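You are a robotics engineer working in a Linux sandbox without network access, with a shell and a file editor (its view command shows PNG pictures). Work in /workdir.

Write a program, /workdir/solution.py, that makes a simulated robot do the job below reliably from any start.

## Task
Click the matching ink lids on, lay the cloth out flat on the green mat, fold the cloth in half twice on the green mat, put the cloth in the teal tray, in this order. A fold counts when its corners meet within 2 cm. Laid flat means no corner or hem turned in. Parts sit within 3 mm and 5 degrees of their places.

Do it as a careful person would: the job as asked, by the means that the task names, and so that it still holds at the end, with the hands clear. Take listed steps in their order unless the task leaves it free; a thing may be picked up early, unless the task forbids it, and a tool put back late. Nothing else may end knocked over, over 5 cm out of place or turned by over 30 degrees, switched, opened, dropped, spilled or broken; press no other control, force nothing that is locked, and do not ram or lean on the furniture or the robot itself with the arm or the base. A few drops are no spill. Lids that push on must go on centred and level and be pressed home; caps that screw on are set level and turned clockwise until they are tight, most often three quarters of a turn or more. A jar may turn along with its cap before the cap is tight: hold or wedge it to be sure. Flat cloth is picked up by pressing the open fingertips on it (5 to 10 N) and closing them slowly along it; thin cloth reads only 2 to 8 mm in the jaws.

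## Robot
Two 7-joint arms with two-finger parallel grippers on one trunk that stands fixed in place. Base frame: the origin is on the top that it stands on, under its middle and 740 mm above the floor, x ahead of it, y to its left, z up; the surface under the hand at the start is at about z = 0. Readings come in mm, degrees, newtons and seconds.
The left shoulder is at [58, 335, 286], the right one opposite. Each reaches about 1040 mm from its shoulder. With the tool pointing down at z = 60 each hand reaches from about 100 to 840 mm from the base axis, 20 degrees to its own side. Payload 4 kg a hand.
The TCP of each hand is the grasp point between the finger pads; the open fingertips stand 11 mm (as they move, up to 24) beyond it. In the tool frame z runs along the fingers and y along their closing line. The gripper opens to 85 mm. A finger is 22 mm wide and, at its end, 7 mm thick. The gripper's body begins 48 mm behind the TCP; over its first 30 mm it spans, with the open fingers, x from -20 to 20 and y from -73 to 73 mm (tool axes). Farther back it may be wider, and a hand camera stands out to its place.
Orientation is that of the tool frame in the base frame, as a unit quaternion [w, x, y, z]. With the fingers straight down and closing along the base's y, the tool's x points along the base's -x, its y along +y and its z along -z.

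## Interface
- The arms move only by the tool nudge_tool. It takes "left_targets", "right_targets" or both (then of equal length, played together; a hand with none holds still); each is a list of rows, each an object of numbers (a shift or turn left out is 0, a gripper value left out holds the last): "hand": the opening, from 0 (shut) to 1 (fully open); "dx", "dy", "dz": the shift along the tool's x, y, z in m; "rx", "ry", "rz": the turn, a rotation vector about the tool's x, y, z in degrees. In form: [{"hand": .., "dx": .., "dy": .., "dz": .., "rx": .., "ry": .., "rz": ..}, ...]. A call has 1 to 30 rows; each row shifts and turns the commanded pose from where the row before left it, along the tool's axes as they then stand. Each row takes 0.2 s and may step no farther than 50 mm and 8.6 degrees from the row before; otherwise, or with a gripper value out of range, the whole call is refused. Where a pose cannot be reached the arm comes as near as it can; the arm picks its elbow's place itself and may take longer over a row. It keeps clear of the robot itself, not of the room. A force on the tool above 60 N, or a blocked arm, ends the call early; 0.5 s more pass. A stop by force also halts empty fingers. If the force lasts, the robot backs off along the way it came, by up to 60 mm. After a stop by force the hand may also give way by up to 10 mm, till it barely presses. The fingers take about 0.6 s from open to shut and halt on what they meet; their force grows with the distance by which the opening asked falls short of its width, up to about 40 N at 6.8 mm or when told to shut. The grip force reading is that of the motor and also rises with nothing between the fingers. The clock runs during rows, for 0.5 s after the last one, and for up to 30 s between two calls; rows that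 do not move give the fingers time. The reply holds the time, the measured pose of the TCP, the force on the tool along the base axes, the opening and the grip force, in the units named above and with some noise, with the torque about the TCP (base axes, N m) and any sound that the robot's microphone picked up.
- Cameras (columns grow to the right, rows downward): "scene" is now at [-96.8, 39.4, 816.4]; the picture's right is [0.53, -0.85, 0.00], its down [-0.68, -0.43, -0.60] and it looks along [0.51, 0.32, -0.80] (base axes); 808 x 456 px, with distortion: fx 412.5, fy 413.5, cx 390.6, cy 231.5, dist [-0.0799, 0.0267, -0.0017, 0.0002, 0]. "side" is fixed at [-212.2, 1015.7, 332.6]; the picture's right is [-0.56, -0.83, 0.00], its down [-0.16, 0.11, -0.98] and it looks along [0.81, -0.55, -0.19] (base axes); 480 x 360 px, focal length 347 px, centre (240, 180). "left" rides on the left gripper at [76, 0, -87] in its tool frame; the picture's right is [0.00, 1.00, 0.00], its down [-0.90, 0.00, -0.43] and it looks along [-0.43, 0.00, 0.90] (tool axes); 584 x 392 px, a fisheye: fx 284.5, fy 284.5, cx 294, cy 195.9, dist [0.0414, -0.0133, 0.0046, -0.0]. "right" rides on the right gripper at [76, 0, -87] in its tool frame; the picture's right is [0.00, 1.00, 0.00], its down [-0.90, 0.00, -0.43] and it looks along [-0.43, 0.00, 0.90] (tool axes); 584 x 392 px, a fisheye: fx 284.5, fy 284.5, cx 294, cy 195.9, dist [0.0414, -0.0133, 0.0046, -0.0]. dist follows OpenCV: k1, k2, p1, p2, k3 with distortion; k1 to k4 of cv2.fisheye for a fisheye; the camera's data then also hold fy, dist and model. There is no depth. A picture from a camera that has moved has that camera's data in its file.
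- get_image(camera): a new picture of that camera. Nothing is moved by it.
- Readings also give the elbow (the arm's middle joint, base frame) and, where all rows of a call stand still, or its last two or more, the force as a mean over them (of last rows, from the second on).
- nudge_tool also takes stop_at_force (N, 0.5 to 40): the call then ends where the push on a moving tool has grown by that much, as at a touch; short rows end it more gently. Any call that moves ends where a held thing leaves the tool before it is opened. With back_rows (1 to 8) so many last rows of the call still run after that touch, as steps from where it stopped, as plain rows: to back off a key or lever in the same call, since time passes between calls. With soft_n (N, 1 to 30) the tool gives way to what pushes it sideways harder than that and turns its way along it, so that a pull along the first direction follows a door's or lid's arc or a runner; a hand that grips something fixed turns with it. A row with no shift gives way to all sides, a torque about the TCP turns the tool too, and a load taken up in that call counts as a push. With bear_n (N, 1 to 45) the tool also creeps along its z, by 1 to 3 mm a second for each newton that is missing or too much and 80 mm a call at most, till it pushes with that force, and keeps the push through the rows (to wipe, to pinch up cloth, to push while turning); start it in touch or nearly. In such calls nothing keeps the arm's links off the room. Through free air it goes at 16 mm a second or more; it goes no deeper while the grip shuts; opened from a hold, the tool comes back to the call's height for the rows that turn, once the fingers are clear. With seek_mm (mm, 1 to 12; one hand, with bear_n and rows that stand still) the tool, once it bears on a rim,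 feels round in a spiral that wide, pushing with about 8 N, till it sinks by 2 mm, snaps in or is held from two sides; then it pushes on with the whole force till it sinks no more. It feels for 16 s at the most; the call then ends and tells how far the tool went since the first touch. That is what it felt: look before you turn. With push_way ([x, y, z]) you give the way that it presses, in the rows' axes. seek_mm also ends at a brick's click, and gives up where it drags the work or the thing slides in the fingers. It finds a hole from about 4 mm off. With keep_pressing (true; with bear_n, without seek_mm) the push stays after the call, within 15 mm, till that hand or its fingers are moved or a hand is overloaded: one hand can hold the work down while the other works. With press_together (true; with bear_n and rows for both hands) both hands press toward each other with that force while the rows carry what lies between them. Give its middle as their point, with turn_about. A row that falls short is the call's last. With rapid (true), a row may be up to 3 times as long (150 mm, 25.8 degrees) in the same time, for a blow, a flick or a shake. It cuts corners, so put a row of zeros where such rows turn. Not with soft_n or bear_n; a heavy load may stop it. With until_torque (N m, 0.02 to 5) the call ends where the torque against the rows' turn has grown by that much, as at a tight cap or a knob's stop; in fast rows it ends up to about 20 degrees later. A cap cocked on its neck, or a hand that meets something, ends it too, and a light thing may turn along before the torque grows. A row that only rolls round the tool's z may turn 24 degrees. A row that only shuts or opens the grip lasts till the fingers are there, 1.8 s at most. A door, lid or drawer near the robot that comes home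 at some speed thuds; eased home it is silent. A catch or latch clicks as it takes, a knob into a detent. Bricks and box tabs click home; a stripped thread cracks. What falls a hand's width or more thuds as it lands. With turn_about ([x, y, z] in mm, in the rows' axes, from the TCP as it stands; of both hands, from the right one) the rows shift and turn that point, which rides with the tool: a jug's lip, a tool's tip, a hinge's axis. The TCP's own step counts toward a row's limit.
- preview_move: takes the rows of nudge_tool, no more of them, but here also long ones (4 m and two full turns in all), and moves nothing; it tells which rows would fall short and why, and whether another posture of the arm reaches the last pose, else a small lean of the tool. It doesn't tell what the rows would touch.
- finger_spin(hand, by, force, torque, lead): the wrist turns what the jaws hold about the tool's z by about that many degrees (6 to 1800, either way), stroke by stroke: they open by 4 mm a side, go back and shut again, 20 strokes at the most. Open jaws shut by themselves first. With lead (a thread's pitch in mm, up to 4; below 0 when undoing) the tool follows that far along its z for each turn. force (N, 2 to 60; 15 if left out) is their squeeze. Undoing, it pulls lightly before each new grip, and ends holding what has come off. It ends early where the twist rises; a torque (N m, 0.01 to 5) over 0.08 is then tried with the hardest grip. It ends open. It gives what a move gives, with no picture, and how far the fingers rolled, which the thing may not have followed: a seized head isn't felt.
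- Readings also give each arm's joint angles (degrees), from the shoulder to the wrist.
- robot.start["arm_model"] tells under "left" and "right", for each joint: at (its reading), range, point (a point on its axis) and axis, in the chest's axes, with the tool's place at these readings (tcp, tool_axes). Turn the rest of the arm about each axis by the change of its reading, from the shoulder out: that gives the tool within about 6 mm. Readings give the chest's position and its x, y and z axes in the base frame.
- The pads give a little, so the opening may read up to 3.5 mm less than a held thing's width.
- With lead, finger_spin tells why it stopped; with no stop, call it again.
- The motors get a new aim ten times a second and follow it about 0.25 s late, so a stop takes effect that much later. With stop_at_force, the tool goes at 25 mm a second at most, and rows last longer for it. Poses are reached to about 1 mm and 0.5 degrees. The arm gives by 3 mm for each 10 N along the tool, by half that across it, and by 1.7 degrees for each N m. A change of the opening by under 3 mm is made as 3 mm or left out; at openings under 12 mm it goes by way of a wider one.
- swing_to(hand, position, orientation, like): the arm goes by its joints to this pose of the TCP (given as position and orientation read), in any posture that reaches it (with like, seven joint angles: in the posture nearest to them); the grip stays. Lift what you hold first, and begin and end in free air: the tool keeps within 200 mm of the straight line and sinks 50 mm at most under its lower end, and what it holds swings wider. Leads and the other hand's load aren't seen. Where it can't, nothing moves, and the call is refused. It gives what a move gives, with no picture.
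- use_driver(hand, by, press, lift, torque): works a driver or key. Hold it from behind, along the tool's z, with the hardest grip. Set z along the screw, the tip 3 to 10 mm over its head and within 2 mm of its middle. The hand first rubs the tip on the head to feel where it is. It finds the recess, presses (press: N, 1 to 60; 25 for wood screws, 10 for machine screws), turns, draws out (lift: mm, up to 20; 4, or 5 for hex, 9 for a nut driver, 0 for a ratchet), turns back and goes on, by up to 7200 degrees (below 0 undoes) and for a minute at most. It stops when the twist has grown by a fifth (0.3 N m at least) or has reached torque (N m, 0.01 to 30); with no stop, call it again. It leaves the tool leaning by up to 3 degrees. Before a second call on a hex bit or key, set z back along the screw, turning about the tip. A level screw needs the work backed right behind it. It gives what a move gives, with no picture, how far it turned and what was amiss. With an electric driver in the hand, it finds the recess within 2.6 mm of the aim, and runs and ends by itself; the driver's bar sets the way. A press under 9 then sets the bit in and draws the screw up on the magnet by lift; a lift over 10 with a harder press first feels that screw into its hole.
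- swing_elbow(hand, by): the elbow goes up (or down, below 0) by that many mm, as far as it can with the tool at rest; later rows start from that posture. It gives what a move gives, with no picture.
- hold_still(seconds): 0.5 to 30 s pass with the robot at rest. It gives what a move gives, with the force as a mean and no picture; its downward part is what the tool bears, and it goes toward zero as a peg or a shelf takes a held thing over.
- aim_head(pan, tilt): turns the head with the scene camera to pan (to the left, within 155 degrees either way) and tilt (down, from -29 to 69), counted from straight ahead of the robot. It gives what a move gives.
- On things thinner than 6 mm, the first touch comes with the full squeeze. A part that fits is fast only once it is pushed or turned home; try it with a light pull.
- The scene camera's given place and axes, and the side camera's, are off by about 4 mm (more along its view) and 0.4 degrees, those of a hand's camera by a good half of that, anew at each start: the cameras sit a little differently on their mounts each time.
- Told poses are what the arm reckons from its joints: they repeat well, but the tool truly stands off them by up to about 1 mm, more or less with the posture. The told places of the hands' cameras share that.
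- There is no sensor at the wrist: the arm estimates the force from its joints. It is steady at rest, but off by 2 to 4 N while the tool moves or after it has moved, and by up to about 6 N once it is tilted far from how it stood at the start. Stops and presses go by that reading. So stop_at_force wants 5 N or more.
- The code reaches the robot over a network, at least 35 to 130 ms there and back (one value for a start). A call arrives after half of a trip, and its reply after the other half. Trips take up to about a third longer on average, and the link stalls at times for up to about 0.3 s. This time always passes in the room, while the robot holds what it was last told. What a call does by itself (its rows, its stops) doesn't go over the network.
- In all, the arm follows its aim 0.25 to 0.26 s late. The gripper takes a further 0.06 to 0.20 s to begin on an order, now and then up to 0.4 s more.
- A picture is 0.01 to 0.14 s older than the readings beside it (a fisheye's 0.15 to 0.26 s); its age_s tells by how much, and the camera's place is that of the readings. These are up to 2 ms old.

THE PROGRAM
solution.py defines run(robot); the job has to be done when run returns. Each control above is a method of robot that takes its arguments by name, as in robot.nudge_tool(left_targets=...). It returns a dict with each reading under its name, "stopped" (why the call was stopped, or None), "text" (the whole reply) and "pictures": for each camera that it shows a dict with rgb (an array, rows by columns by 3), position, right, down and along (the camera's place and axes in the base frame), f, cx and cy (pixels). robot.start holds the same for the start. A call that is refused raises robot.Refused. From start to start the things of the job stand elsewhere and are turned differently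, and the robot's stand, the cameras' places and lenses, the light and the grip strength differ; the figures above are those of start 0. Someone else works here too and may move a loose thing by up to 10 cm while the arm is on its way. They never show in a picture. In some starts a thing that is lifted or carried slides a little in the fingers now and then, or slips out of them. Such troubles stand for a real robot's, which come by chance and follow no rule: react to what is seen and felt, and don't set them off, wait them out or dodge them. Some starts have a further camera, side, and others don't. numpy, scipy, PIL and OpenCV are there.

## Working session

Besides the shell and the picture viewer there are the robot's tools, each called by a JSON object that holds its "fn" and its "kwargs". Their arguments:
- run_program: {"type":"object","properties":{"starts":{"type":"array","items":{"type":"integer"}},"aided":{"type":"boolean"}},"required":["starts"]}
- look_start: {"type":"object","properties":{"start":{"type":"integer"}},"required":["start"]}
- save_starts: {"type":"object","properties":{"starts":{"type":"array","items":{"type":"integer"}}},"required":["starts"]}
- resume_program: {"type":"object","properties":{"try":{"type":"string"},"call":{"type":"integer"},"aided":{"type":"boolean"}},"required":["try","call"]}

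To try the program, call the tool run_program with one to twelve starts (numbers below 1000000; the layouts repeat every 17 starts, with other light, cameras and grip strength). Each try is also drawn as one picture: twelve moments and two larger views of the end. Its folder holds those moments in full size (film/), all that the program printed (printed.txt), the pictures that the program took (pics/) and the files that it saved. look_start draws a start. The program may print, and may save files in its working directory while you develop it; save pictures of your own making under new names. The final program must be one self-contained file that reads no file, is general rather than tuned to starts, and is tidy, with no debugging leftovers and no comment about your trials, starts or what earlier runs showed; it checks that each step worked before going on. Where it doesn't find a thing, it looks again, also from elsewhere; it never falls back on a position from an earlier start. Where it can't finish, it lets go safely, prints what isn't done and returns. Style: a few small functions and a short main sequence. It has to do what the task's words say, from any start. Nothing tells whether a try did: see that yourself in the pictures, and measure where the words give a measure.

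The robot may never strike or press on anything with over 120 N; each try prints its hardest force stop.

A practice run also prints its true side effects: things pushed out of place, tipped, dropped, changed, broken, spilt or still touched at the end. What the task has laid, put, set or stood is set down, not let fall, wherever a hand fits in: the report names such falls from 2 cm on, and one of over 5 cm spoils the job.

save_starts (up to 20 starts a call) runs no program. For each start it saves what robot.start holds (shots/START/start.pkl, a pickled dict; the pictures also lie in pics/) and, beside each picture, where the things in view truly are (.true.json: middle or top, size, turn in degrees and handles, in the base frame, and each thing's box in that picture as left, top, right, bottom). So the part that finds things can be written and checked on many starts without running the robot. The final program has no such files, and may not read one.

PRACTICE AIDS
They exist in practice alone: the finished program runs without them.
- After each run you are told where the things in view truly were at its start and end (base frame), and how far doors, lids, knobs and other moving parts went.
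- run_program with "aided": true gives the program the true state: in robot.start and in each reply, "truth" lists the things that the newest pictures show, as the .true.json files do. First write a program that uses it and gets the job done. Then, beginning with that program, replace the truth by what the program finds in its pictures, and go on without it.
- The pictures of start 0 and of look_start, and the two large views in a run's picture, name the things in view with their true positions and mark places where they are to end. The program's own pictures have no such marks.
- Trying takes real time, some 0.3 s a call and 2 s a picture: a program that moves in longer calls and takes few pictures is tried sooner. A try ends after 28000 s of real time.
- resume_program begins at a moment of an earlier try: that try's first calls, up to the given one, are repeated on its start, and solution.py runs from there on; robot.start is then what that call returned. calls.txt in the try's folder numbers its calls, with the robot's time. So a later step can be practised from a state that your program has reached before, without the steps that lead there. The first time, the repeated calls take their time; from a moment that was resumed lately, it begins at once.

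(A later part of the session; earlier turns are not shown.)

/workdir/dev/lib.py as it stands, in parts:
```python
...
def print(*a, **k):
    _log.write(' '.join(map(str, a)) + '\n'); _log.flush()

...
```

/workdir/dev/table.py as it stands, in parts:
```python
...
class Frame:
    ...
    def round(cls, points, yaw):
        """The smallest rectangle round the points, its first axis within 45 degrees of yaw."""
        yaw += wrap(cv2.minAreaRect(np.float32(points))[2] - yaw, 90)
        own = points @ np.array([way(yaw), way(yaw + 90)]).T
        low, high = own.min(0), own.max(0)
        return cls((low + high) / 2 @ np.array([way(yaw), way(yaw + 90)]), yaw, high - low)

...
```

{"fn": "run_program", "kwargs": {"starts": [0,1,2,3,4,5,7,9,11,12,13,14], "aided": true}}

```text
start 0: the program ran to its end; ended at 311 s after 165 calls; force stops 0; side effects: none; picture: runs/118_start0/film.png
truly, at the start (base frame, mm): ink pad block middle [408.0, 327.0, 13.0], turned -143.0 degrees; red ink pad lid middle [235.0, 298.0, 8.0], turned -52.0 degrees; green ink pad lid middle [386.0, 438.0, 8.0], turned -139.0 degrees; blue ink pad lid middle [290.0, 369.0, 8.0], turned 104.0 degrees; cloth middle [532.0, 186.0, 18.0], its own corners [[568.0, 146.0, 3.0], [477.0, 78.0, 9.0], [415.0, 255.0, 1.0], [614.0, 254.0, 40.0]], 28% lying open; green mat top [677.0, 500.0, 2.0], turned -135.0 degrees; cloth tray top [847.0, 781.0, 4.0], turned -138.0 degrees
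truly, at the end (base frame, mm): ink pad block middle [409.0, 327.0, 13.0], turned -143.0 degrees; red ink pad lid middle [460.0, 366.0, 25.0], turned -54.0 degrees; green ink pad lid middle [409.0, 327.0, 25.0], turned -143.0 degrees; blue ink pad lid middle [358.0, 289.0, 25.0], turned 127.0 degrees; cloth middle [848.0, 781.0, 11.0], its own corners [[758.0, 767.0, 6.0], [749.0, 768.0, 8.0], [755.0, 767.0, 17.0], [757.0, 768.0, 5.0]], 25% lying open; green mat top [677.0, 500.0, 2.0], turned -135.0 degrees; cloth tray top [847.0, 781.0, 4.0], turned -138.0 degrees; teal tray middle [847.0, 781.0, 13.0], turned -138.0 degrees

start 1: the program ran to its end; ended at 410 s after 193 calls; force stops 0; side effects: none; picture: runs/118_start1/film.png
truly, at the start (base frame, mm): ink pad block middle [363.0, 317.0, 13.0], turned 52.0 degrees; red ink pad lid middle [507.0, 352.0, 8.0], turned 130.0 degrees; green ink pad lid middle [449.0, 441.0, 9.0], turned -60.0 degrees; blue ink pad lid middle [233.0, 311.0, 8.0], turned -33.0 degrees; cloth middle [550.0, 144.0, 18.0], its own corners [[617.0, 91.0, 1.0], [548.0, 20.0, 1.0], [426.0, 128.0, 15.0], [573.0, 268.0, 2.0]], 36% lying open; green mat top [677.0, 500.0, 2.0], turned -135.0 degrees; cloth tray top [901.0, 737.0, 4.0], turned -135.0 degrees
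truly, at the end (base frame, mm): ink pad block middle [364.0, 317.0, 13.0], turned 51.0 degrees; red ink pad lid middle [324.0, 267.0, 25.0], turned 141.0 degrees; green ink pad lid middle [306.0, 367.0, 8.0], turned 141.0 degrees; blue ink pad lid middle [233.0, 311.0, 8.0], turned -33.0 degrees; cloth middle [550.0, 144.0, 18.0], its own corners [[617.0, 91.0, 1.0], [548.0, 20.0, 1.0], [426.0, 128.0, 15.0], [573.0, 268.0, 2.0]], 36% lying open; green mat top [677.0, 500.0, 2.0], turned -135.0 degrees; cloth tray top [901.0, 737.0, 4.0], turned -135.0 degrees

start 2: the program ran to its end; ended at 396 s after 214 calls; force stops 1, the hardest at 60 N; side effects: none; picture: runs/118_start2/film.png
truly, at the start (base frame, mm): ink pad block middle [448.0, 412.0, 14.0], turned -151.0 degrees; red ink pad lid middle [294.0, 367.0, 8.0], turned -138.0 degrees; green ink pad lid middle [371.0, 479.0, 8.0], turned 5.0 degrees; blue ink pad lid middle [190.0, 344.0, 8.0], turned -15.0 degrees; cloth middle [503.0, 239.0, 19.0], its own corners [[552.0, 176.0, 1.0], [464.0, 150.0, 3.0], [380.0, 269.0, 22.0], [561.0, 263.0, 3.0]], 23% lying open; green mat top [641.0, 535.0, 2.0], turned -135.0 degrees; cloth tray top [830.0, 792.0, 4.0], turned -133.0 degrees
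truly, at the end (base frame, mm): ink pad block middle [450.0, 418.0, 14.0], turned -150.0 degrees; red ink pad lid middle [506.0, 450.0, 28.0], turned -151.0 degrees; green ink pad lid middle [450.0, 418.0, 27.0], turned 29.0 degrees; blue ink pad lid middle [394.0, 386.0, 26.0], turned 29.0 degrees; cloth middle [840.0, 804.0, 9.0], its own corners [[741.0, 810.0, 7.0], [739.0, 809.0, 8.0], [740.0, 809.0, 10.0], [745.0, 812.0, 5.0]], 24% lying open; green mat top [641.0, 535.0, 2.0], turned -135.0 degrees; cloth tray top [831.0, 792.0, 4.0], turned -133.0 degrees

start 3: the program ran to its end; ended at 722 s after 321 calls; force stops 0; side effects: none; picture: runs/118_start3/film.png
truly, at the start (base frame, mm): ink pad block middle [356.0, 371.0, 13.0], turned -134.0 degrees; red ink pad lid middle [211.0, 338.0, 8.0], turned -61.0 degrees; green ink pad lid middle [330.0, 474.0, 8.0], turned -105.0 degrees; blue ink pad lid middle [279.0, 420.0, 8.0], turned 149.0 degrees; cloth middle [541.0, 203.0, 19.0], its own corners [[579.0, 148.0, 1.0], [493.0, 109.0, 1.0], [429.0, 236.0, 1.0], [623.0, 327.0, 4.0]], 33% lying open; green mat top [641.0, 535.0, 2.0], turned -135.0 degrees; cloth tray top [822.0, 819.0, 4.0], turned -135.0 degrees
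truly, at the end (base frame, mm): ink pad block middle [349.0, 370.0, 13.0], turned -134.0 degrees; red ink pad lid middle [394.0, 416.0, 25.0], turned -44.0 degrees; green ink pad lid middle [349.0, 370.0, 25.0], turned -44.0 degrees; blue ink pad lid middle [305.0, 324.0, 25.0], turned 137.0 degrees; cloth middle [558.0, 630.0, -1.0], its own corners [[604.0, 482.0, 3.0], [425.0, 659.0, -37.0], [423.0, 659.0, -37.0], [605.0, 485.0, 6.0]], 48% lying open; green mat top [641.0, 535.0, 2.0], turned -135.0 degrees; cloth tray top [822.0, 819.0, 4.0], turned -135.0 degrees

start 4: the program ran to its end; ended at 319 s after 162 calls; force stops 0; side effects: none; picture: runs/118_start4/film.png
truly, at the start (base frame, mm): ink pad block middle [404.0, 295.0, 13.0], turned -137.0 degrees; red ink pad lid middle [287.0, 338.0, 8.0], turned 115.0 degrees; green ink pad lid middle [426.0, 419.0, 8.0], turned -146.0 degrees; blue ink pad lid middle [328.0, 399.0, 8.0], turned 117.0 degrees; cloth middle [553.0, 163.0, 17.0], its own corners [[583.0, 116.0, 3.0], [492.0, 55.0, 20.0], [439.0, 244.0, 17.0], [622.0, 190.0, 38.0]], 26% lying open; green mat top [677.0, 500.0, 2.0], turned -135.0 degrees; cloth tray top [878.0, 755.0, 4.0], turned -138.0 degrees
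truly, at the end (base frame, mm): ink pad block middle [402.0, 302.0, 13.0], turned -136.0 degrees; red ink pad lid middle [449.0, 347.0, 25.0], turned 133.0 degrees; green ink pad lid middle [402.0, 302.0, 25.0], turned -136.0 degrees; blue ink pad lid middle [356.0, 258.0, 25.0], turned 134.0 degrees; cloth middle [885.0, 737.0, 8.0], its own corners [[788.0, 718.0, 6.0], [788.0, 719.0, 10.0], [789.0, 725.0, 10.0], [787.0, 720.0, 5.0]], 26% lying open; green mat top [677.0, 500.0, 2.0], turned -135.0 degrees; cloth tray top [878.0, 755.0, 4.0], turned -138.0 degrees; teal tray middle [878.0, 755.0, 13.0], turned -138.0 degrees

start 5: the program ran to its end; ended at 616 s after 274 calls; force stops 0; side effects: none; picture: runs/118_start5/film.png
truly, at the start (base frame, mm): ink pad block middle [419.0, 309.0, 13.0], turned -136.0 degrees; red ink pad lid middle [306.0, 335.0, 8.0], turned 18.0 degrees; green ink pad lid middle [405.0, 440.0, 8.0], turned -148.0 degrees; blue ink pad lid middle [335.0, 404.0, 8.0], turned 142.0 degrees; cloth middle [570.0, 156.0, 17.0], its own corners [[628.0, 110.0, 1.0], [542.0, 54.0, 1.0], [456.0, 177.0, 9.0], [624.0, 246.0, 3.0]], 33% lying open; green mat top [677.0, 500.0, 2.0], turned -135.0 degrees; cloth tray top [885.0, 737.0, 4.0], turned -135.0 degrees
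truly, at the end (base frame, mm): ink pad block middle [413.0, 318.0, 13.0], turned -135.0 degrees; red ink pad lid middle [459.0, 363.0, 25.0], turned 44.0 degrees; green ink pad lid middle [413.0, 318.0, 25.0], turned -136.0 degrees; blue ink pad lid middle [367.0, 273.0, 25.0], turned 135.0 degrees; cloth middle [644.0, 537.0, 11.0], its own corners [[630.0, 434.0, 4.0], [673.0, 425.0, 3.0], [554.0, 490.0, 5.0], [669.0, 445.0, 3.0]], 34% lying open; green mat top [677.0, 500.0, 2.0], turned -135.0 degrees; cloth tray top [885.0, 737.0, 4.0], turned -135.0 degrees

start 7: the program ran to its end; ended at 478 s after 231 calls; force stops 0; side effects: none; picture: runs/118_start7/film.png
truly, at the start (base frame, mm): ink pad block middle [414.0, 316.0, 13.0], turned 54.0 degrees; red ink pad lid middle [252.0, 330.0, 8.0], turned 32.0 degrees; green ink pad lid middle [414.0, 436.0, 8.0], turned -145.0 degrees; blue ink pad lid middle [362.0, 386.0, 8.0], turned -162.0 degrees; cloth middle [538.0, 204.0, 19.0], its own corners [[587.0, 141.0, 1.0], [499.0, 115.0, 3.0], [416.0, 234.0, 22.0], [596.0, 227.0, 3.0]], 23% lying open; green mat top [677.0, 500.0, 2.0], turned -135.0 degrees; cloth tray top [885.0, 737.0, 4.0], turned -135.0 degrees
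truly, at the end (base frame, mm): ink pad block middle [414.0, 316.0, 13.0], turned 54.0 degrees; red ink pad lid middle [377.0, 264.0, 25.0], turned 55.0 degrees; green ink pad lid middle [414.0, 316.0, 25.0], turned -127.0 degrees; blue ink pad lid middle [451.0, 368.0, 25.0], turned -125.0 degrees; cloth middle [677.0, 578.0, 8.0], its own corners [[651.0, 480.0, 5.0], [661.0, 488.0, 6.0], [647.0, 498.0, 16.0], [638.0, 490.0, 3.0]], 27% lying open; green mat top [677.0, 500.0, 2.0], turned -135.0 degrees; cloth tray top [885.0, 737.0, 4.0], turned -135.0 degrees

start 9: the program ran to its end; ended at 627 s after 272 calls; force stops 1, the hardest at 60 N; side effects: none; picture: runs/118_start9/film.png
truly, at the start (base frame, mm): ink pad block middle [502.0, 384.0, 14.0], turned -114.0 degrees; red ink pad lid middle [327.0, 316.0, 8.0], turned -136.0 degrees; green ink pad lid middle [408.0, 451.0, 8.0], turned 137.0 degrees; blue ink pad lid middle [285.0, 251.0, 8.0], turned -65.0 degrees; cloth middle [538.0, 204.0, 19.0], its own corners [[587.0, 141.0, 1.0], [499.0, 115.0, 3.0], [416.0, 234.0, 22.0], [596.0, 227.0, 3.0]], 23% lying open; green mat top [677.0, 500.0, 2.0], turned -135.0 degrees; cloth tray top [885.0, 737.0, 4.0], turned -135.0 degrees
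truly, at the end (base frame, mm): ink pad block middle [324.0, 410.0, 13.0], turned -77.0 degrees; red ink pad lid middle [309.0, 473.0, 25.0], turned -76.0 degrees; green ink pad lid middle [324.0, 410.0, 25.0], turned -166.0 degrees; blue ink pad lid middle [338.0, 348.0, 25.0], turned 12.0 degrees; cloth middle [668.0, 575.0, 9.0], its own corners [[655.0, 462.0, 5.0], [657.0, 512.0, 6.0], [638.0, 508.0, 8.0], [655.0, 461.0, 3.0]], 29% lying open; green mat top [677.0, 500.0, 2.0], turned -135.0 degrees; cloth tray top [885.0, 737.0, 4.0], turned -135.0 degrees

start 11: the program ran to its end; ended at 331 s after 172 calls; force stops 0; side effects: none; picture: runs/118_start11/film.png
truly, at the start (base frame, mm): ink pad block middle [373.0, 261.0, 13.0], turned -135.0 degrees; red ink pad lid middle [254.0, 317.0, 8.0], turned 170.0 degrees; green ink pad lid middle [352.0, 401.0, 8.0], turned -54.0 degrees; blue ink pad lid middle [328.0, 337.0, 8.0], turned -130.0 degrees; cloth middle [542.0, 132.0, 21.0], its own corners [[608.0, 92.0, 3.0], [525.0, 32.0, 1.0], [418.0, 123.0, 15.0], [590.0, 238.0, 2.0]], 28% lying open; green mat top [641.0, 464.0, 2.0], turned -135.0 degrees; cloth tray top [840.0, 727.0, 4.0], turned -136.0 degrees
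truly, at the end (base frame, mm): ink pad block middle [375.0, 261.0, 13.0], turned -135.0 degrees; red ink pad lid middle [420.0, 307.0, 25.0], turned -134.0 degrees; green ink pad lid middle [375.0, 261.0, 25.0], turned -45.0 degrees; blue ink pad lid middle [330.0, 216.0, 25.0], turned -135.0 degrees; cloth middle [840.0, 735.0, 8.0], its own corners [[742.0, 741.0, 7.0], [739.0, 727.0, 16.0], [741.0, 729.0, 16.0], [743.0, 742.0, 5.0]], 27% lying open; green mat top [641.0, 464.0, 2.0], turned -135.0 degrees; cloth tray top [841.0, 727.0, 4.0], turned -136.0 degrees; teal tray middle [841.0, 727.0, 13.0], turned -136.0 degrees

start 12: the program ran to its end; ended at 402 s after 186 calls; force stops 0; side effects: none; picture: runs/118_start12/film.png
truly, at the start (base frame, mm): ink pad block middle [397.0, 331.0, 13.0], turned -140.0 degrees; red ink pad lid middle [277.0, 320.0, 8.0], turned -37.0 degrees; green ink pad lid middle [404.0, 449.0, 8.0], turned 46.0 degrees; blue ink pad lid middle [323.0, 391.0, 8.0], turned -116.0 degrees; cloth middle [539.0, 164.0, 16.0], its own corners [[584.0, 116.0, 1.0], [505.0, 39.0, 1.0], [447.0, 204.0, 1.0], [661.0, 251.0, 7.0]], 35% lying open; green mat top [677.0, 500.0, 2.0], turned -135.0 degrees; cloth tray top [879.0, 748.0, 4.0], turned -132.0 degrees
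truly, at the end (base frame, mm): ink pad block middle [395.0, 332.0, 13.0], turned -139.0 degrees; red ink pad lid middle [345.0, 392.0, 24.0], turned 41.0 degrees; green ink pad lid middle [404.0, 449.0, 8.0], turned 46.0 degrees; blue ink pad lid middle [356.0, 401.0, 8.0], turned -141.0 degrees; cloth middle [539.0, 164.0, 16.0], its own corners [[584.0, 116.0, 1.0], [505.0, 39.0, 1.0], [447.0, 204.0, 1.0], [661.0, 251.0, 7.0]], 35% lying open; green mat top [677.0, 500.0, 2.0], turned -135.0 degrees; cloth tray top [879.0, 748.0, 4.0], turned -132.0 degrees

start 13: the program ran to its end; ended at 370 s after 183 calls; force stops 0; side effects: none; picture: runs/118_start13/film.png
truly, at the start (base frame, mm): ink pad block middle [385.0, 306.0, 13.0], turned -141.0 degrees; red ink pad lid middle [287.0, 339.0, 8.0], turned -144.0 degrees; green ink pad lid middle [400.0, 450.0, 8.0], turned -148.0 degrees; blue ink pad lid middle [337.0, 394.0, 8.0], turned 126.0 degrees; cloth middle [538.0, 204.0, 19.0], its own corners [[587.0, 141.0, 1.0], [499.0, 115.0, 3.0], [416.0, 234.0, 22.0], [596.0, 227.0, 3.0]], 23% lying open; green mat top [677.0, 500.0, 2.0], turned -135.0 degrees; cloth tray top [885.0, 737.0, 4.0], turned -135.0 degrees
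truly, at the end (base frame, mm): ink pad block middle [300.0, 407.0, 13.0], turned -137.0 degrees; red ink pad lid middle [347.0, 450.0, 25.0], turned -136.0 degrees; green ink pad lid middle [300.0, 407.0, 25.0], turned -137.0 degrees; blue ink pad lid middle [253.0, 363.0, 25.0], turned 133.0 degrees; cloth middle [896.0, 737.0, 9.0], its own corners [[799.0, 735.0, 6.0], [796.0, 730.0, 8.0], [799.0, 733.0, 9.0], [799.0, 737.0, 5.0]], 26% lying open; green mat top [677.0, 500.0, 2.0], turned -135.0 degrees; cloth tray top [885.0, 737.0, 4.0], turned -135.0 degrees; teal tray middle [885.0, 737.0, 13.0], turned -135.0 degrees

start 14: the program ran to its end; ended at 97 s after 80 calls; force stops 0; side effects: none; picture: runs/118_start14/film.png
truly, at the start (base frame, mm): ink pad block middle [311.0, 273.0, 13.0], turned 50.0 degrees; red ink pad lid middle [243.0, 337.0, 8.0], turned -35.0 degrees; green ink pad lid middle [328.0, 430.0, 8.0], turned -135.0 degrees; blue ink pad lid middle [281.0, 387.0, 8.0], turned -133.0 degrees; cloth middle [468.0, 204.0, 19.0], its own corners [[517.0, 141.0, 1.0], [428.0, 115.0, 3.0], [345.0, 234.0, 22.0], [525.0, 227.0, 3.0]], 23% lying open; green mat top [606.0, 500.0, 2.0], turned -135.0 degrees; cloth tray top [783.0, 780.0, 4.0], turned -137.0 degrees
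truly, at the end (base frame, mm): ink pad block middle [312.0, 273.0, 13.0], turned 50.0 degrees; red ink pad lid middle [270.0, 224.0, 25.0], turned -40.0 degrees; green ink pad lid middle [312.0, 273.0, 25.0], turned -130.0 degrees; blue ink pad lid middle [353.0, 322.0, 25.0], turned -129.0 degrees; cloth middle [468.0, 204.0, 19.0], its own corners [[517.0, 141.0, 1.0], [428.0, 115.0, 3.0], [345.0, 234.0, 22.0], [525.0, 227.0, 3.0]], 23% lying open; green mat top [606.0, 500.0, 2.0], turned -135.0 degrees; cloth tray top [783.0, 780.0, 4.0], turned -137.0 degrees
```

```bash
cd /workdir; python3 dev/story.py 118
```

```text
start0 slack=6 span1=260 short=5 grip2=62
    
    LIDS 71.4 68:27 P-a g5.9/4.1 SLIP 84:68 P+b g6.7/4.8 99:86 105:97 111:99 
    FLAT [[115,-156,3],[-158,-160,8],[-159,153,9],[111,161,4]] pairs [274,270] all 419 open 1 g4.4/3.0 121:50 
    STRIP [[115,-151,5],[-156,-149,10],[-162,-149,3],[115,-152,3]] pairs [2,9] all 277 open 0.5 g3.0 131:41 
    STRIP [[-54,-30,5],[-54,244,1],[-55,239,-15],[-55,-31,3]] pairs [3,17] all 275 open 0.5 g3.0 144:26 146:26 
    PACKET [[-55,-28,5],[-59,-36,6],[-54,-29,16],[-56,-29,3]] pairs [2,13] all 13 open 0.3 154:26 g3.3 164:26 
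    TRAY [[246,132,6],[240,139,8],[244,134,17],[246,133,5]] pairs [2,11] all 12 open 0.2 
    DONE 311
start1 slack=6 span1=260 short=5 grip2=62
    SLIP FAILED the green lid did not click 409.5
start2 slack=6 span1=235 short=0 grip2=62
    
    LIDS 82.4 70:21 P-a g3.1/4.1 SLIP 97:58 P+b g4.4/4.8 113:91 119:98 125:98 132:99 
    FLAT [[112,-161,3],[-159,-162,11],[-167,153,3],[106,156,3]] pairs [272,273] all 420 open 1 g2.7/3.7 142:50 
    STRIP [[115,-155,5],[-158,-157,13],[-164,-157,5],[112,-151,3]] pairs [5,10] all 279 open 0.5 g2.7 152:42 
    STRIP [[-59,-39,5],[-64,234,9],[-65,233,-14],[-55,-35,3]] pairs [5,23] all 273 open 0.5 g2.4 165:26 167:26 
    PACKET [[-59,-40,5],[-59,-42,6],[-61,-42,8],[-56,-36,3]] pairs [5,2] all 9 open 0.3 174:26 g4.1 KNOCK@179 183:25 
    TRAY [[-57,-35,4],[-57,-37,6],[-56,-36,8],[-52,-31,3]] pairs [6,2] all 8 open 0.3 190:25 g4.1 200:26 
    TRAY [[265,124,7],[263,124,8],[264,124,10],[269,122,5]] pairs [5,2] all 8 open 0.2 
    DONE 396.3
start3 slack=14 span1=260 short=5 grip2=74
    
    LIDS 82 70:31 P-a g4.8/6.0 85:42 P+b g2.7/3.6 101:76 107:88 113:91 119:93 125:98 
    FLAT [[113,-154,10],[-154,-160,10],[-170,155,3],[107,161,3]] pairs [267,277] all 419 open 1 g2.7/4.1 135:50 
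    STRIP [[114,-149,12],[-159,-152,19],[-165,-154,3],[110,-150,9]] pairs [5,17] all 279 open 0.5 g0.0 143:49 145:49 
    STRIP [[113,-148,12],[-158,-156,12],[-164,-156,3],[110,-150,9]] pairs [4,11] all 277 open 0.5 g0.0 153:48 155:49 
    STRIP [[113,-148,12],[-158,-156,9],[-164,-156,3],[110,-150,9]] pairs [4,9] all 277 open 0.5 157:49 P+b g12.1/6.5 173:50 P-b g5.6/3.2 189:46 P+b SLIP g10.9/11.6 206:50 P-b g4.4/6.5 222:50 P+b g6.5/6.8 238:56 P-b g5.3/4.8 254:92 261:90 267:98 
    FLAT [[121,156,3],[-153,161,3],[-163,-153,3],[112,-157,5]] pairs [274,275] all 420 open 1 g3.6/2.7 277:50 
    STRIP [[117,-154,3],[-158,-151,4],[-161,-153,5],[117,-151,6]] pairs [4,3] all 279 open 0.5 g2.7 287:38 289:37 
    STRIP [[-64,-11,3],[-65,240,-37],[-66,242,-37],[-61,-10,6]] pairs [4,2] all 256 open 0.5 g0.0 295:38 297:37 
    STRIP [[-64,-11,3],[-65,240,-37],[-66,242,-37],[-61,-10,6]] pairs [4,2] all 256 open 0.5 g0.0 303:37 305:37 
    STRIP [[-64,-11,3],[-65,240,-37],[-66,242,-37],[-61,-10,6]] pairs [4,2] all 256 open 0.5 g0.0 311:37 313:37 
    STRIP [[-64,-11,3],[-65,240,-37],[-66,242,-37],[-61,-10,6]] pairs [4,2] all 256 open 0.5 g0.0 319:37 
    STRIP [[-64,-11,3],[-65,240,-37],[-66,242,-37],[-61,-10,6]] pairs [4,2] all 256 open 0.5 321:37 FAILED the cloth is not folded 722.4
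start4 slack=6 span1=260 short=0 grip2=62
    
    LIDS 81.8 71:25 P-a g4.8/6.5 86:71 P+b g2.9/3.1 103:89 109:99 
    FLAT [[110,-156,3],[-162,-155,3],[-165,157,4],[107,157,9]] pairs [272,273] all 417 open 1 g3.6/2.9 119:50 
    STRIP [[110,-154,4],[-163,-150,4],[-168,-148,3],[107,-153,3]] pairs [3,6] all 279 open 0.5 g2.9 129:40 
    STRIP [[-62,-25,4],[-64,243,-6],[-63,244,-19],[-61,-25,3]] pairs [2,13] all 270 open 0.5 g2.4 142:26 144:26 
    PACKET [[-63,-26,4],[-66,-24,8],[-67,-18,8],[-61,-25,3]] pairs [2,6] all 11 open 0.3 151:26 g4.1 161:26 
    TRAY [[233,76,6],[233,76,10],[238,80,10],[233,78,5]] pairs [2,6] all 8 open 0.3 
    DONE 318.7
start5 slack=14 span1=235 short=0 grip2=62
    
    LIDS 93.1 72:32 P-a g5.3/3.6 SLIP 88:73 P+b g2.0/1.7 105:89 111:98 117:100 
    FLAT [[114,-159,3],[-161,-160,3],[-168,154,3],[105,157,6]] pairs [275,273] all 422 open 1 g2.6/3.6 127:51 
    STRIP [[113,-151,4],[-161,-152,5],[-168,-152,3],[110,-153,3]] pairs [3,7] all 281 open 0.5 g4.0 137:40 
    STRIP [[-74,-15,4],[-56,238,-27],[-58,236,-37],[-76,-13,3]] pairs [3,10] all 256 open 0.5 g0.0 145:40 
    STRIP [[-74,-15,4],[-56,238,-27],[-58,236,-37],[-76,-13,3]] pairs [3,10] all 256 open 0.5 g8.2 158:35 
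    STRIP [[-74,-12,5],[-57,-35,20],[-110,183,3],[-76,-12,3]] pairs [32,198] all 225 open 0.4 160:35 P-a g5.6/0.3 170:33 P-a KNOCK@173 g5.6/5.6 SLIP 186:40 P-a g7.9/6.3 SLIP 202:49 P+b g3.3/5.6 KNOCK@210 218:79 224:95 230:98 236:100 
    FLAT [[106,-163,4],[-167,-160,6],[-165,156,3],[107,154,3]] pairs [273,273] all 418 open 1 g3.3/3.3 246:51 
    STRIP [[107,-161,3],[-164,-151,7],[-155,-148,3],[117,-110,3]] pairs [51,11] all 284 open 0.5 g2.6 256:42 
    STRIP [[-79,-14,4],[-57,250,-18],[-55,236,-16],[-45,-32,4]] pairs [39,14] all 283 open 0.5 g12.5 269:33 271:33 
    PACKET [[-80,-13,4],[-56,-50,3],[-94,80,5],[-45,-33,3]] pairs [44,124] all 136 open 0.3 274:33 FAILED the cloth is not folded 616.3
start7 slack=6 span1=235 short=0 grip2=74
    
    LIDS 73 70:21 P-a g7.2/6.0 85:42 P-a g6.4/7.2 SLIP 101:51 P-b SLIP g4.8/2.4 SLIP 118:77 124:95 130:99 
    FLAT [[107,-153,3],[-159,-153,8],[-159,159,3],[114,159,5]] pairs [267,273] all 415 open 1 g2.8/3.6 140:49 
    STRIP [[116,-144,5],[-152,-151,12],[-159,-151,6],[117,-150,3]] pairs [6,9] all 276 open 0.5 SLIP g0.0 149:48 151:49 
    STRIP [[116,-144,5],[-153,-148,12],[-159,-151,6],[117,-150,3]] pairs [6,9] all 276 open 0.5 g2.8 160:41 
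    STRIP [[-43,-33,5],[-54,236,8],[-56,238,-10],[-49,-35,3]] pairs [6,18] all 273 open 0.5 g2.4 173:27 175:27 
    PACKET [[-44,-31,5],[-57,-39,3],[-73,-33,7],[-49,-33,3]] pairs [6,17] all 29 open 0.3 178:28 P+b SLIP g0.0/6.8 186:26 P+a SLIP g0.0/4.4 197:24 P+b SLIP g0.0/6.4 205:24 P+a g0.0/7.6 214:25 P+b SLIP g0.0/6.4 222:25 P+b g2.8/4.0 SLIP 231:26 FAILED the cloth does not lie flat 477.7
start9 slack=6 span1=235 short=0 grip2=74
    
    LIDS 75.6 70:21 P-a g4.8/7.2 SLIP 97:50 P+a g2.4/4.8 SLIP 113:92 115:91 P-b g5.7/2.7 SLIP 131:93 138:92 144:102 
    FLAT [[118,-152,3],[-154,-160,4],[-165,154,3],[110,163,3]] pairs [272,276] all 417 open 1 g3.6/4.5 154:52 
    STRIP [[117,-151,6],[-158,-151,7],[-162,-152,3],[115,-149,3]] pairs [4,6] all 279 open 0.5 g2.7 163:45 
    STRIP [[-56,-52,6],[-45,223,6],[-47,227,1],[-56,-50,3]] pairs [3,6] all 279 open 0.5 g27.6 KNOCK@167 KNOCK@169 KNOCK@171 172:25 174:45 
    STRIP [[-57,-49,6],[-37,226,9],[-37,227,1],[-57,-48,3]] pairs [3,8] all 277 open 0.5 g27.6 187:45 
    STRIP [[-57,-49,6],[-38,226,8],[-38,228,1],[-57,-48,3]] pairs [3,7] all 278 open 0.5 g27.6 KNOCK@191 195:45 
    STRIP [[-57,-49,6],[-34,225,14],[-35,226,1],[-57,-47,3]] pairs [4,13] all 276 open 0.5 g27.6 KNOCK@199 203:45 
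    STRIP [[-57,-49,6],[-33,226,7],[-33,228,1],[-57,-47,3]] pairs [4,6] all 278 open 0.5 g27.9 217:28 P+a SLIP g0.0/2.4 228:29 P+b SLIP g0.0/6.9 236:29 P+a g0.0/4.8 245:29 P+b SLIP g0.0/6.9 253:30 P+a SLIP g0.0/6.0 263:28 P+b g2.7/6.9 SLIP 272:29 FAILED the cloth does not lie flat 626.7
start11 slack=6 span1=260 short=0 grip2=74
    
    LIDS 79 68:25 P-a g2.3/3.6 SLIP 84:83 P+b g6.8/5.9 100:79 106:93 112:98 118:100 
    FLAT [[105,-164,3],[-172,-158,3],[-165,156,4],[109,154,3]] pairs [277,274] all 420 open 1 g2.9/2.3 128:50 
    STRIP [[109,-154,4],[-167,-157,4],[-165,-155,3],[110,-151,3]] pairs [3,3] all 277 open 0.5 g2.3 138:41 
    STRIP [[-64,-33,4],[-67,238,-11],[-65,236,-12],[-62,-34,3]] pairs [2,3] all 273 open 0.5 g2.9 151:26 153:25 
    PACKET [[-64,-33,4],[-51,-51,13],[-60,-45,13],[-62,-34,3]] pairs [2,11] all 24 open 0.3 161:26 g4.0 171:26 
    TRAY [[267,124,7],[255,117,16],[258,117,16],[269,124,5]] pairs [2,3] all 19 open 0.3 
    DONE 330.3
start12 slack=14 span1=260 short=5 grip2=74
    FAILED the red lid did not click 401.6
start13 slack=6 span1=235 short=0 grip2=62
    
    LIDS 92.8 72:21 P-a g9.1/19.5 SLIP 88:53 P+b g3.5/6.4 104:81 110:93 117:95 123:97 129:98 
    FLAT [[115,-162,3],[-159,-158,9],[-153,158,3],[116,156,4]] pairs [274,269] all 418 open 1 g3.5/2.9 139:50 
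    STRIP [[119,-154,5],[-156,-153,12],[-158,-153,8],[117,-154,3]] pairs [2,5] all 277 open 0.5 g2.4 149:40 
    STRIP [[-59,-28,5],[-55,246,-4],[-56,240,-17],[-59,-28,3]] pairs [2,14] all 275 open 0.5 g2.9 162:26 164:26 
    PACKET [[-59,-28,5],[-59,-33,6],[-62,-30,9],[-59,-28,3]] pairs [2,6] all 7 open 0.3 172:26 g6.1 182:26 
    TRAY [[252,80,6],[247,78,8],[251,78,9],[254,81,5]] pairs [2,4] all 8 open 0.3 
    DONE 369.9
start14 slack=14 span1=260 short=5 grip2=62
    
    LIDS 85.3 FAILED the block of ink pads cannot be found 96.4
```

```bash
cd /workdir; grep -v "picture" runs/118_start12/log.txt | sed -n 2,62p | cut -c1-330
```

```text
[1] t=4.8 l n=21 p=[450.0, 419.9, 284.0, 20.0, -0.2, 0.2] F=[0.2, 0.4, 0.3] w=85.3 gf=0.2 r n=21 p=[330.3, -200.7, 244.3, 20.0, 0.1, 0.3] F=[-2.0, 1.1, 0.5] w=85.3 gf=0.0 
[2] t=5.8 l n=2 p=[450.0, 420.0, 283.7, 20.1, -0.3, 0.1] F=[0.2, 0.4, 0.4] w=85.3 gf=0.0 
   ink ([[440.0, 371.0], [392.0, 330.0], [342.0, 289.0]], {'red': [269.0, 319.0], 'green': [396.0, 447.0], 'blue': [314.0, 389.0]})
[4] t=8.1 l n=6 p=[270.8, 318.3, 117.2, -4.5, -8.2, 0.1] F=[0.3, 0.6, 0.2] w=52.5 gf=0.0 
[5] t=9.3 l n=2 p=[250.1, 320.0, 71.8, -4.5, -8.1, 0.0] F=[0.1, -1.7, 1.5] w=52.5 gf=0.0 
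   fit red [273.1, 323.2, 53.1] [0.93, 1.0, 1.0]
[7] t=11.1 l n=5 p=[259.7, 345.6, 71.9, -37.0, -8.0, -0.3] F=[-0.7, -1.8, 1.1] w=52.5 gf=0.1 
   fit red [274.3, 324.3, 52.8] [0.91, 0.99, 1.0]
[9] t=12.2 l n=1 p=[275.4, 323.5, 49.9, -37.3, -8.1, -0.2] F=[-0.6, 0.5, 0.3] w=52.5 gf=0.0 
[10] t=13.7 l n=5 p=[275.7, 322.8, 26.3, -37.3, -7.9, -0.2] F=[0.0, -1.1, 1.1] w=52.5 gf=0.0 
[11] t=15.2 l n=1 p=[275.4, 322.8, 26.4, -37.3, -8.1, -0.2] F=[-0.3, -1.0, 1.2] w=39.3 gf=38.0 
[12] t=18.2 l n=12 p=[410.5, 345.4, 71.4, 40.2, -8.1, 0.0] F=[-2.0, -0.2, -0.2] w=39.3 gf=37.5 
[13] t=19.0 l n=1 p=[410.2, 345.5, 71.3, 40.1, -8.1, 0.0] F=[-2.0, -0.3, -0.2] w=39.3 gf=38.1 
   fit red [442.6, 371.8, 39.9] [0.95, 0.99, 1.0]
[15] t=20.6 l n=4 p=[443.1, 372.3, 59.7, 40.1, -8.1, 0.0] F=[-3.3, -2.2, 12.1] w=38.9 gf=37.0 
[16] t=22.5 l n=8 p=[446.3, 373.6, 49.8, 40.2, -7.8, 0.0] F=[1.8, 0.3, 1.5] w=38.9 gf=36.6 ["stopped in row 7 (left hand): the force on the tool changed by as much as was asked; the commanded pose now lies on the row's line, as far along as the tool got"]
   resync left [2.1, 0.4, 9.4, 0.3, 0.2, 0.0]
[17] t=39.6 l n=8 p=[444.6, 378.9, 45.7, 41.7, -4.0, -0.1] F=[-2.2, -0.4, 7.0] w=38.9 gf=37.6 ['the left tool went since the first touch: [-1.1, 5.3, -3.7]']
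[18] t=40.4 l n=1 p=[444.6, 378.8, 45.8, 41.7, -4.1, -0.2] F=[-1.8, -0.6, 5.5] w=38.9 gf=36.4 
[19] t=42.6 l n=8 p=[446.4, 379.2, 45.6, 41.7, -3.7, -0.1] F=[-1.3, -0.7, 18.1] w=38.9 gf=36.6 
[20] t=43.4 l n=1 p=[446.0, 379.2, 45.7, 41.7, -3.7, -0.2] F=[0.0, -0.7, 10.4] w=38.9 gf=36.6 
[21] t=44.6 l n=3 p=[410.5, 346.1, 67.1, 39.9, -8.5, -0.1] F=[0.3, -0.2, 0.3] w=38.9 gf=37.3 
   resync left [-1.5, -0.1, -4.3, -0.0, -0.5, -0.1]
[22] t=45.3 l n=1 p=[413.0, 346.3, 71.6, 39.9, -7.8, 0.3] F=[-0.7, 0.3, -1.9] w=38.9 gf=37.0 
   fit red [404.2, 339.4, 59.6] [1.0, 0.36, 1.0]
[24] t=47.0 l n=4 p=[406.5, 339.4, 61.6, 59.3, -7.3, -0.3] F=[0.4, -3.2, 11.4] w=38.9 gf=38.1 
[25] t=49.0 l n=8 p=[405.3, 340.0, 50.0, 59.5, -7.8, 0.1] F=[-1.2, 0.2, -0.3] w=38.9 gf=36.3 ["stopped in row 7 (left hand): the force on the tool changed by as much as was asked; the commanded pose now lies on the row's line, as far along as the tool got"]
   resync left [-0.0, -1.2, 9.6, -0.1, 0.2, 0.1]
[26] t=66.2 l n=8 p=[399.4, 338.7, 45.0, 58.5, -4.0, -0.1] F=[1.8, -1.9, 6.7] w=38.9 gf=37.3 ['the left tool went since the first touch: [-6.4, -2.1, -3.7]']
[27] t=67.0 l n=1 p=[399.3, 339.0, 45.2, 58.3, -4.0, -0.4] F=[1.4, -2.5, 4.3] w=38.9 gf=37.4 
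[28] t=69.2 l n=8 p=[399.9, 340.0, 45.1, 58.5, -3.7, -0.3] F=[-0.6, -2.3, 19.8] w=38.9 gf=37.2 
[29] t=70.0 l n=1 p=[399.4, 339.8, 45.3, 58.5, -3.8, -0.2] F=[1.2, -0.6, 9.3] w=38.9 gf=37.2 
[30] t=71.6 l n=5 p=[303.9, 357.4, 68.7, 59.8, -8.5, 0.4] F=[-0.1, 0.0, -1.3] w=38.9 gf=37.0 
[31] t=73.9 l n=10 p=[303.8, 358.4, 38.6, 59.7, -8.5, 0.5] F=[0.1, -0.6, 0.7] w=38.9 gf=37.2 ["stopped in row 8 (left hand): the force on the tool changed by as much as was asked; the commanded pose now lies on the row's line, as far along as the tool got"]
   resync left [-2.0, 1.2, 12.2, 0.1, -0.5, 0.5]
TROUBLE the red lid did not click
[32] t=74.9 l n=1 p=[303.7, 358.4, 38.6, 59.7, -8.5, 0.5] F=[0.3, -0.7, 0.6] w=54.0 gf=0.0 
[33] t=75.8 l n=2 p=[303.3, 358.2, 100.5, 59.8, -8.4, 0.3] F=[-0.3, 1.1, -1.4] w=54.0 gf=0.1 
[34] t=77.8 l n=7 p=[449.6, 419.9, 285.4, 20.1, 0.0, 0.2] F=[-1.4, -0.3, 0.1] w=54.0 gf=0.0 
   ink ([[435.0, 373.0], [388.0, 332.0], [339.0, 289.0]], {'red': [316.0, 385.0], 'green': [396.0, 448.0]})
[36] t=79.8 l n=5 p=[315.6, 385.2, 115.0, 10.8, 0.1, -0.0] F=[0.6, 0.4, 1.4] w=54.0 gf=0.3 
[37] t=80.9 l n=2 p=[288.9, 379.6, 70.1, 10.9, -0.0, 0.0] F=[-0.2, 0.5, 1.2] w=54.0 gf=0.1 
   fit red [305.1, 378.4, 59.3] [1.0, 0.83, 1.0]
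[39] t=83.2 l n=7 p=[290.2, 342.0, 70.5, 59.3, -0.7, -0.1] F=[0.4, 0.5, 1.4] w=54.0 gf=0.0 
   fit red [311.0, 373.3, 58.5] [1.0, 0.8, 1.0]
[41] t=84.2 l n=1 p=[310.8, 372.8, 49.2, 58.3, -0.1, 0.1] F=[-0.8, -1.4, 1.1] w=54.0 gf=0.0 
[42] t=85.7 l n=5 p=[310.8, 372.7, 25.0, 58.3, 0.1, 0.1] F=[-0.5, 0.0, 2.1] w=54.0 gf=0.1 
[43] t=87.4 l n=1 p=[310.8, 372.7, 25.2, 58.3, 0.1, 0.1] F=[-0.5, 0.0, 2.3] w=39.7 gf=37.5 
[44] t=89.2 l n=6 p=[403.7, 344.7, 70.3, 41.6, 0.0, -0.3] F=[-2.1, -0.2, -0.2] w=39.7 gf=37.6 
[45] t=90.0 l n=1 p=[403.7, 345.1, 70.6, 41.7, 0.0, -0.3] F=[-2.3, 0.4, -0.6] w=39.7 gf=37.8 
   fit red [438.4, 374.2, 40.9] [0.84, 0.99, 1.0]
[47] t=91.8 l n=5 p=[438.3, 374.0, 55.2, 41.1, 0.0, -0.3] F=[-1.4, 0.4, 1.5] w=39.7 gf=37.3 
[48] t=93.4 l n=8 p=[438.4, 373.8, 50.0, 41.2, 0.0, -0.3] F=[0.4, -0.9, 1.8] w=39.7 gf=37.7 ["stopped in row 5 (left hand): the force on the tool changed by as much as was asked; the commanded pose now lies on the row's line, as far along as the tool got"]
   resync left [0.0, -0.4, 11.0, 0.3, 0.0, -0.3]
[49] t=110.6 l n=8 p=[444.5, 376.7, 49.8, 40.9, 0.3, -0.1] F=[-3.0, 3.8, 8.1] w=39.7 gf=37.9 ['the left tool went since the first touch: [6.0, 3.0, -0.1]']
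[50] t=111.4 l n=1 p=[444.5, 375.8, 49.9, 40.9, 0.4, -0.0] F=[-0.2, 2.6, 4.0] w=39.7 gf=37.1 
[51] t=113.5 l n=8 p=[446.0, 375.9, 49.6, 41.0, 0.6, -0.1] F=[-2.8, 2.2, 19.8] w=39.7 gf=37.5 
[52] t=114.3 l n=1 p=[446.0, 375.9, 49.9, 41.0, 0.3, 0.1] F=[-1.2, 1.3, 8.7] w=39.7 gf=37.8 
[53] t=115.5 l n=3 p=[405.8, 346.4, 67.3, 41.0, -0.1, -0.5] F=[0.4, 0.4, -0.9] w=39.7 gf=37.5 
[54] t=116.3 l n=1 p=[405.3, 346.7, 67.1, 41.0, -0.2, -0.4] F=[0.2, -0.2, -1.2] w=39.7 gf=37.7 
   fit red [440.6, 375.9, 41.3] [0.77, 1.0, 1.0]
```

```bash
cd /workdir; diff <(awk '/^COLOURS/,/^def put_lids_on/' runs/012_start1/solution.py) <(awk '/^COLOURS/,/^def put_lids_on/' solution.py); diff <(awk '/^class Arms/,/seeing/' runs/012_start1/solution.py | grep -v DBG) <(awk '/^class Arms/,/seeing/' solution.py | grep -v DBG) | head -120; ls -d runs/012*
```

```text
4a5
> BLOCK = (190, 56)
10c11
<     """The places of the pads and of the loose lids by colour, and the colours of the pads still bare."""
---
>     """The places of the pads and of the loose lids, by colour."""
12,13c13,14
<     def __init__(self, pads, lids, bare):
<         self.pads, self.lids, self.bare = pads, lids, bare
---
>     def __init__(self, pads, lids):
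>         self.pads, self.lids = pads, lids
44c45
< def ink_things(picture):
---
> def ink_things(picture, z=17):
46c47
<     view = View(picture, (450, 350), 400, 17, 1.5)
---
>     view = View(picture, (450, 350), 400, z, 1.5)
54,55c55
<     return Ink({colour: pad[0] for colour, pad in zip(COLOURS, pads)}, lids,
<                [colour for colour, pad in zip(COLOURS, pads) if pad[1] > 0.06])
---
>     return Ink({colour: pad[0] for colour, pad in zip(COLOURS, pads)}, lids)
79c79
<     whole = view.seen[covered].mean() > 0.97 and (covered & patch).sum() > 0.6 * covered.sum()
---
>     whole = view.seen[covered].mean() > 0.97 and (covered & patch).sum() > 0.5 * covered.sum()
84a85
>     found = None
87c88
<         for camera in (L, 'scene'):
---
>         for camera in ('scene', L):
89,90c90,91
<             log('   ink', ink and (ink.pads, ink.lids, ink.bare))  #DBG
<             if ink and (colour in ink.lids or colour not in ink.bare):
---
>             log('   ink', ink and (np.round(list(ink.pads.values())).tolist(), {c: np.round(v).tolist() for c, v in ink.lids.items()}))  #DBG
>             if ink and colour in (None, *ink.lids):
92c93,96
<     raise Trouble('the ink pads or a lid cannot be found')
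---
>             found = ink or found
>     if not found:
>         raise Trouble('the ink pads cannot be found')
>     return found
171,174c175,182
<     feel = {} if 'snap' in arms.heard else {'seek_mm': 6}
<     arms.nudge({L: [{}] * 6}, bear_n=18, push_way=downward, **feel)
<     arms.ease(L)
<     return 'snap' in arms.heard
---
>     entered = lambda: arms.pose(L)[2] < lid_pose(xy, PAD_RISE + 5, yaw, tilt)[2]
>     plain, seek = {}, {'seek_mm': 6}
>     for manner in (plain, seek, plain) if entered() or 'snap' in arms.heard else (seek, plain):
>         arms.nudge({L: [{}] * 8}, bear_n=20, push_way=downward, **manner)
>         arms.ease(L)
>         if 'snap' in arms.heard:
>             return True
>     return False
49a50,62
>     def halted(self, *stages, **options):
>         """Move; true if something stopped the move."""
>         self.move(*stages, **options)
>         return bool(self.reading['stopped'])
> 
>     def insist(self, *stages, **options):
>         """Move, and go on to the last stage if the move ended only because the cloth left a hand."""
>         arrived = self.move(*stages, **options)
>         for _ in range(2):
>             if not arrived and 'left the tool' in (self.reading['stopped'] or ''):
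>                 arrived = self.move(stages[-1], **options)
>         return arrived
> 
56a70,77
>     def raise_elbows(self):
>         """Bring back up an elbow that has swung out sideways, where it could meet the room."""
>         for hand in SHOULDER:
>             middle, top = elbow_circle(wrist(hand, self.pose(hand)))
>             elbow = self.reading[hand + '_elbow'] - SHOULDER[hand] - middle
>             if unit(elbow) @ unit(top) < 0.9:
>                 self.reading = self.robot.swing_elbow(hand=hand, by=float(max(top[2] - elbow[2], 10)))
> 
58c79
<         give = 3 + 0.5 * np.linalg.norm(self.reading[hand + '_force'])
---
>         give = 3 + 1.5 * max(np.linalg.norm(self.reading[hand + '_force']) - 1, 0)
runs/012_start0
runs/012_start1
runs/012_start11
runs/012_start13
runs/012_start14
runs/012_start16
runs/012_start2
runs/012_start4
runs/012_start5
runs/012_start7
runs/012_start8
runs/012_start9
```

```bash
cd /workdir; cat > dev/lidpics.py <<'E'
import pickle,cv2,numpy as np,sys,glob
d=sys.argv[1]; lo,hi=int(sys.argv[2]),int(sys.argv[3]); ims=[]
for f in sorted(glob.glob(f'runs/{d}/look*_left.pkl')):
    n=int(f.split('look')[1][:3])
    if lo<=n<=hi:
        pic,truth,rd=pickle.load(open(f,'rb'))
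        im=cv2.resize(pic['rgb'][60:392,128:460,::-1],(300,300),interpolation=cv2.INTER_AREA).copy()
        cv2.putText(im,str(n),(4,14),0,0.5,(0,255,255),1); ims.append(im)
        print(n,np.round(rd['left_position']).tolist(),[(k[:3],t['centre'],t['yaw'],t['tilt']) for k,t in truth.items() if 'lid' in k or 'block' in k])
ims=ims[:18]
while len(ims)%6: ims.append(ims[0]*0)
cv2.imwrite('/tmp/a.png',np.vstack([np.hstack(ims[i:i+6]) for i in range(0,len(ims),6)]))
E
python3 dev/lidpics.py 118_start12 0 90 | cut -c1-250
```

```text
6 [250.0, 320.0, 72.0] [('ink', [397.0, 331.0, 13.0], -140.0, 0), ('red', [277.0, 320.0, 8.0], -37.0, 0), ('gre', [404.0, 449.0, 8.0], 46.0, 0), ('blu', [323.0, 391.0, 8.0], -116.0, 0)]
8 [260.0, 346.0, 72.0] [('ink', [397.0, 331.0, 13.0], -140.0, 0), ('red', [277.0, 320.0, 8.0], -37.0, 0), ('gre', [404.0, 449.0, 8.0], 46.0, 0), ('blu', [323.0, 391.0, 8.0], -116.0, 0)]
14 [410.0, 346.0, 71.0] [('ink', [397.0, 331.0, 13.0], -140.0, 0), ('red', [413.0, 347.0, 53.0], 40.0, 0), ('gre', [404.0, 449.0, 8.0], 46.0, 0), ('blu', [323.0, 391.0, 8.0], -116.0, 0)]
23 [413.0, 346.0, 72.0] [('ink', [394.0, 334.0, 13.0], -139.0, 0), ('red', [431.0, 361.0, 48.0], 40.0, 32), ('gre', [404.0, 449.0, 8.0], 46.0, 0), ('blu', [323.0, 391.0, 8.0], -116.0, 0)]
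38 [289.0, 380.0, 70.0] [('ink', [393.0, 331.0, 13.0], -139.0, 0), ('red', [317.0, 379.0, 24.0], 58.0, 0), ('gre', [404.0, 449.0, 8.0], 46.0, 0), ('blu', [323.0, 391.0, 8.0], -116.0, 0)]
40 [290.0, 342.0, 70.0] [('ink', [393.0, 331.0, 13.0], -139.0, 0), ('red', [317.0, 379.0, 24.0], 58.0, 0), ('gre', [404.0, 449.0, 8.0], 46.0, 0), ('blu', [323.0, 391.0, 8.0], -116.0, 0)]
46 [404.0, 345.0, 71.0] [('ink', [393.0, 331.0, 13.0], -139.0, 0), ('red', [410.0, 351.0, 70.0], 41.0, 1), ('gre', [404.0, 449.0, 8.0], 46.0, 0), ('blu', [420.0, 361.0, 53.0], -133.0, 0)]
55 [405.0, 347.0, 67.0] [('ink', [393.0, 331.0, 13.0], -139.0, 0), ('red', [412.0, 352.0, 67.0], 40.0, 1), ('gre', [404.0, 449.0, 8.0], 46.0, 0), ('blu', [422.0, 362.0, 50.0], -134.0, 1)]
70 [301.0, 389.0, 71.0] [('ink', [393.0, 331.0, 13.0], -139.0, 0), ('red', [342.0, 392.0, 24.0], 41.0, 0), ('gre', [404.0, 449.0, 8.0], 46.0, 0), ('blu', [352.0, 402.0, 8.0], -134.0, 0)]
72 [299.0, 367.0, 70.0] [('ink', [393.0, 331.0, 13.0], -139.0, 0), ('red', [342.0, 392.0, 24.0], 41.0, 0), ('gre', [404.0, 449.0, 8.0], 46.0, 0), ('blu', [352.0, 402.0, 8.0], -134.0, 0)]
78 [404.0, 345.0, 71.0] [('ink', [393.0, 331.0, 13.0], -139.0, 0), ('red', [409.0, 350.0, 70.0], 40.0, 0), ('gre', [404.0, 449.0, 8.0], 46.0, 0), ('blu', [420.0, 360.0, 53.0], -136.0, 0)]
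87 [406.0, 346.0, 67.0] [('ink', [394.0, 332.0, 13.0], -139.0, 0), ('red', [412.0, 351.0, 66.0], 41.0, 1), ('gre', [404.0, 449.0, 8.0], 46.0, 0), ('blu', [422.0, 361.0, 50.0], -136.0, 1)]
```

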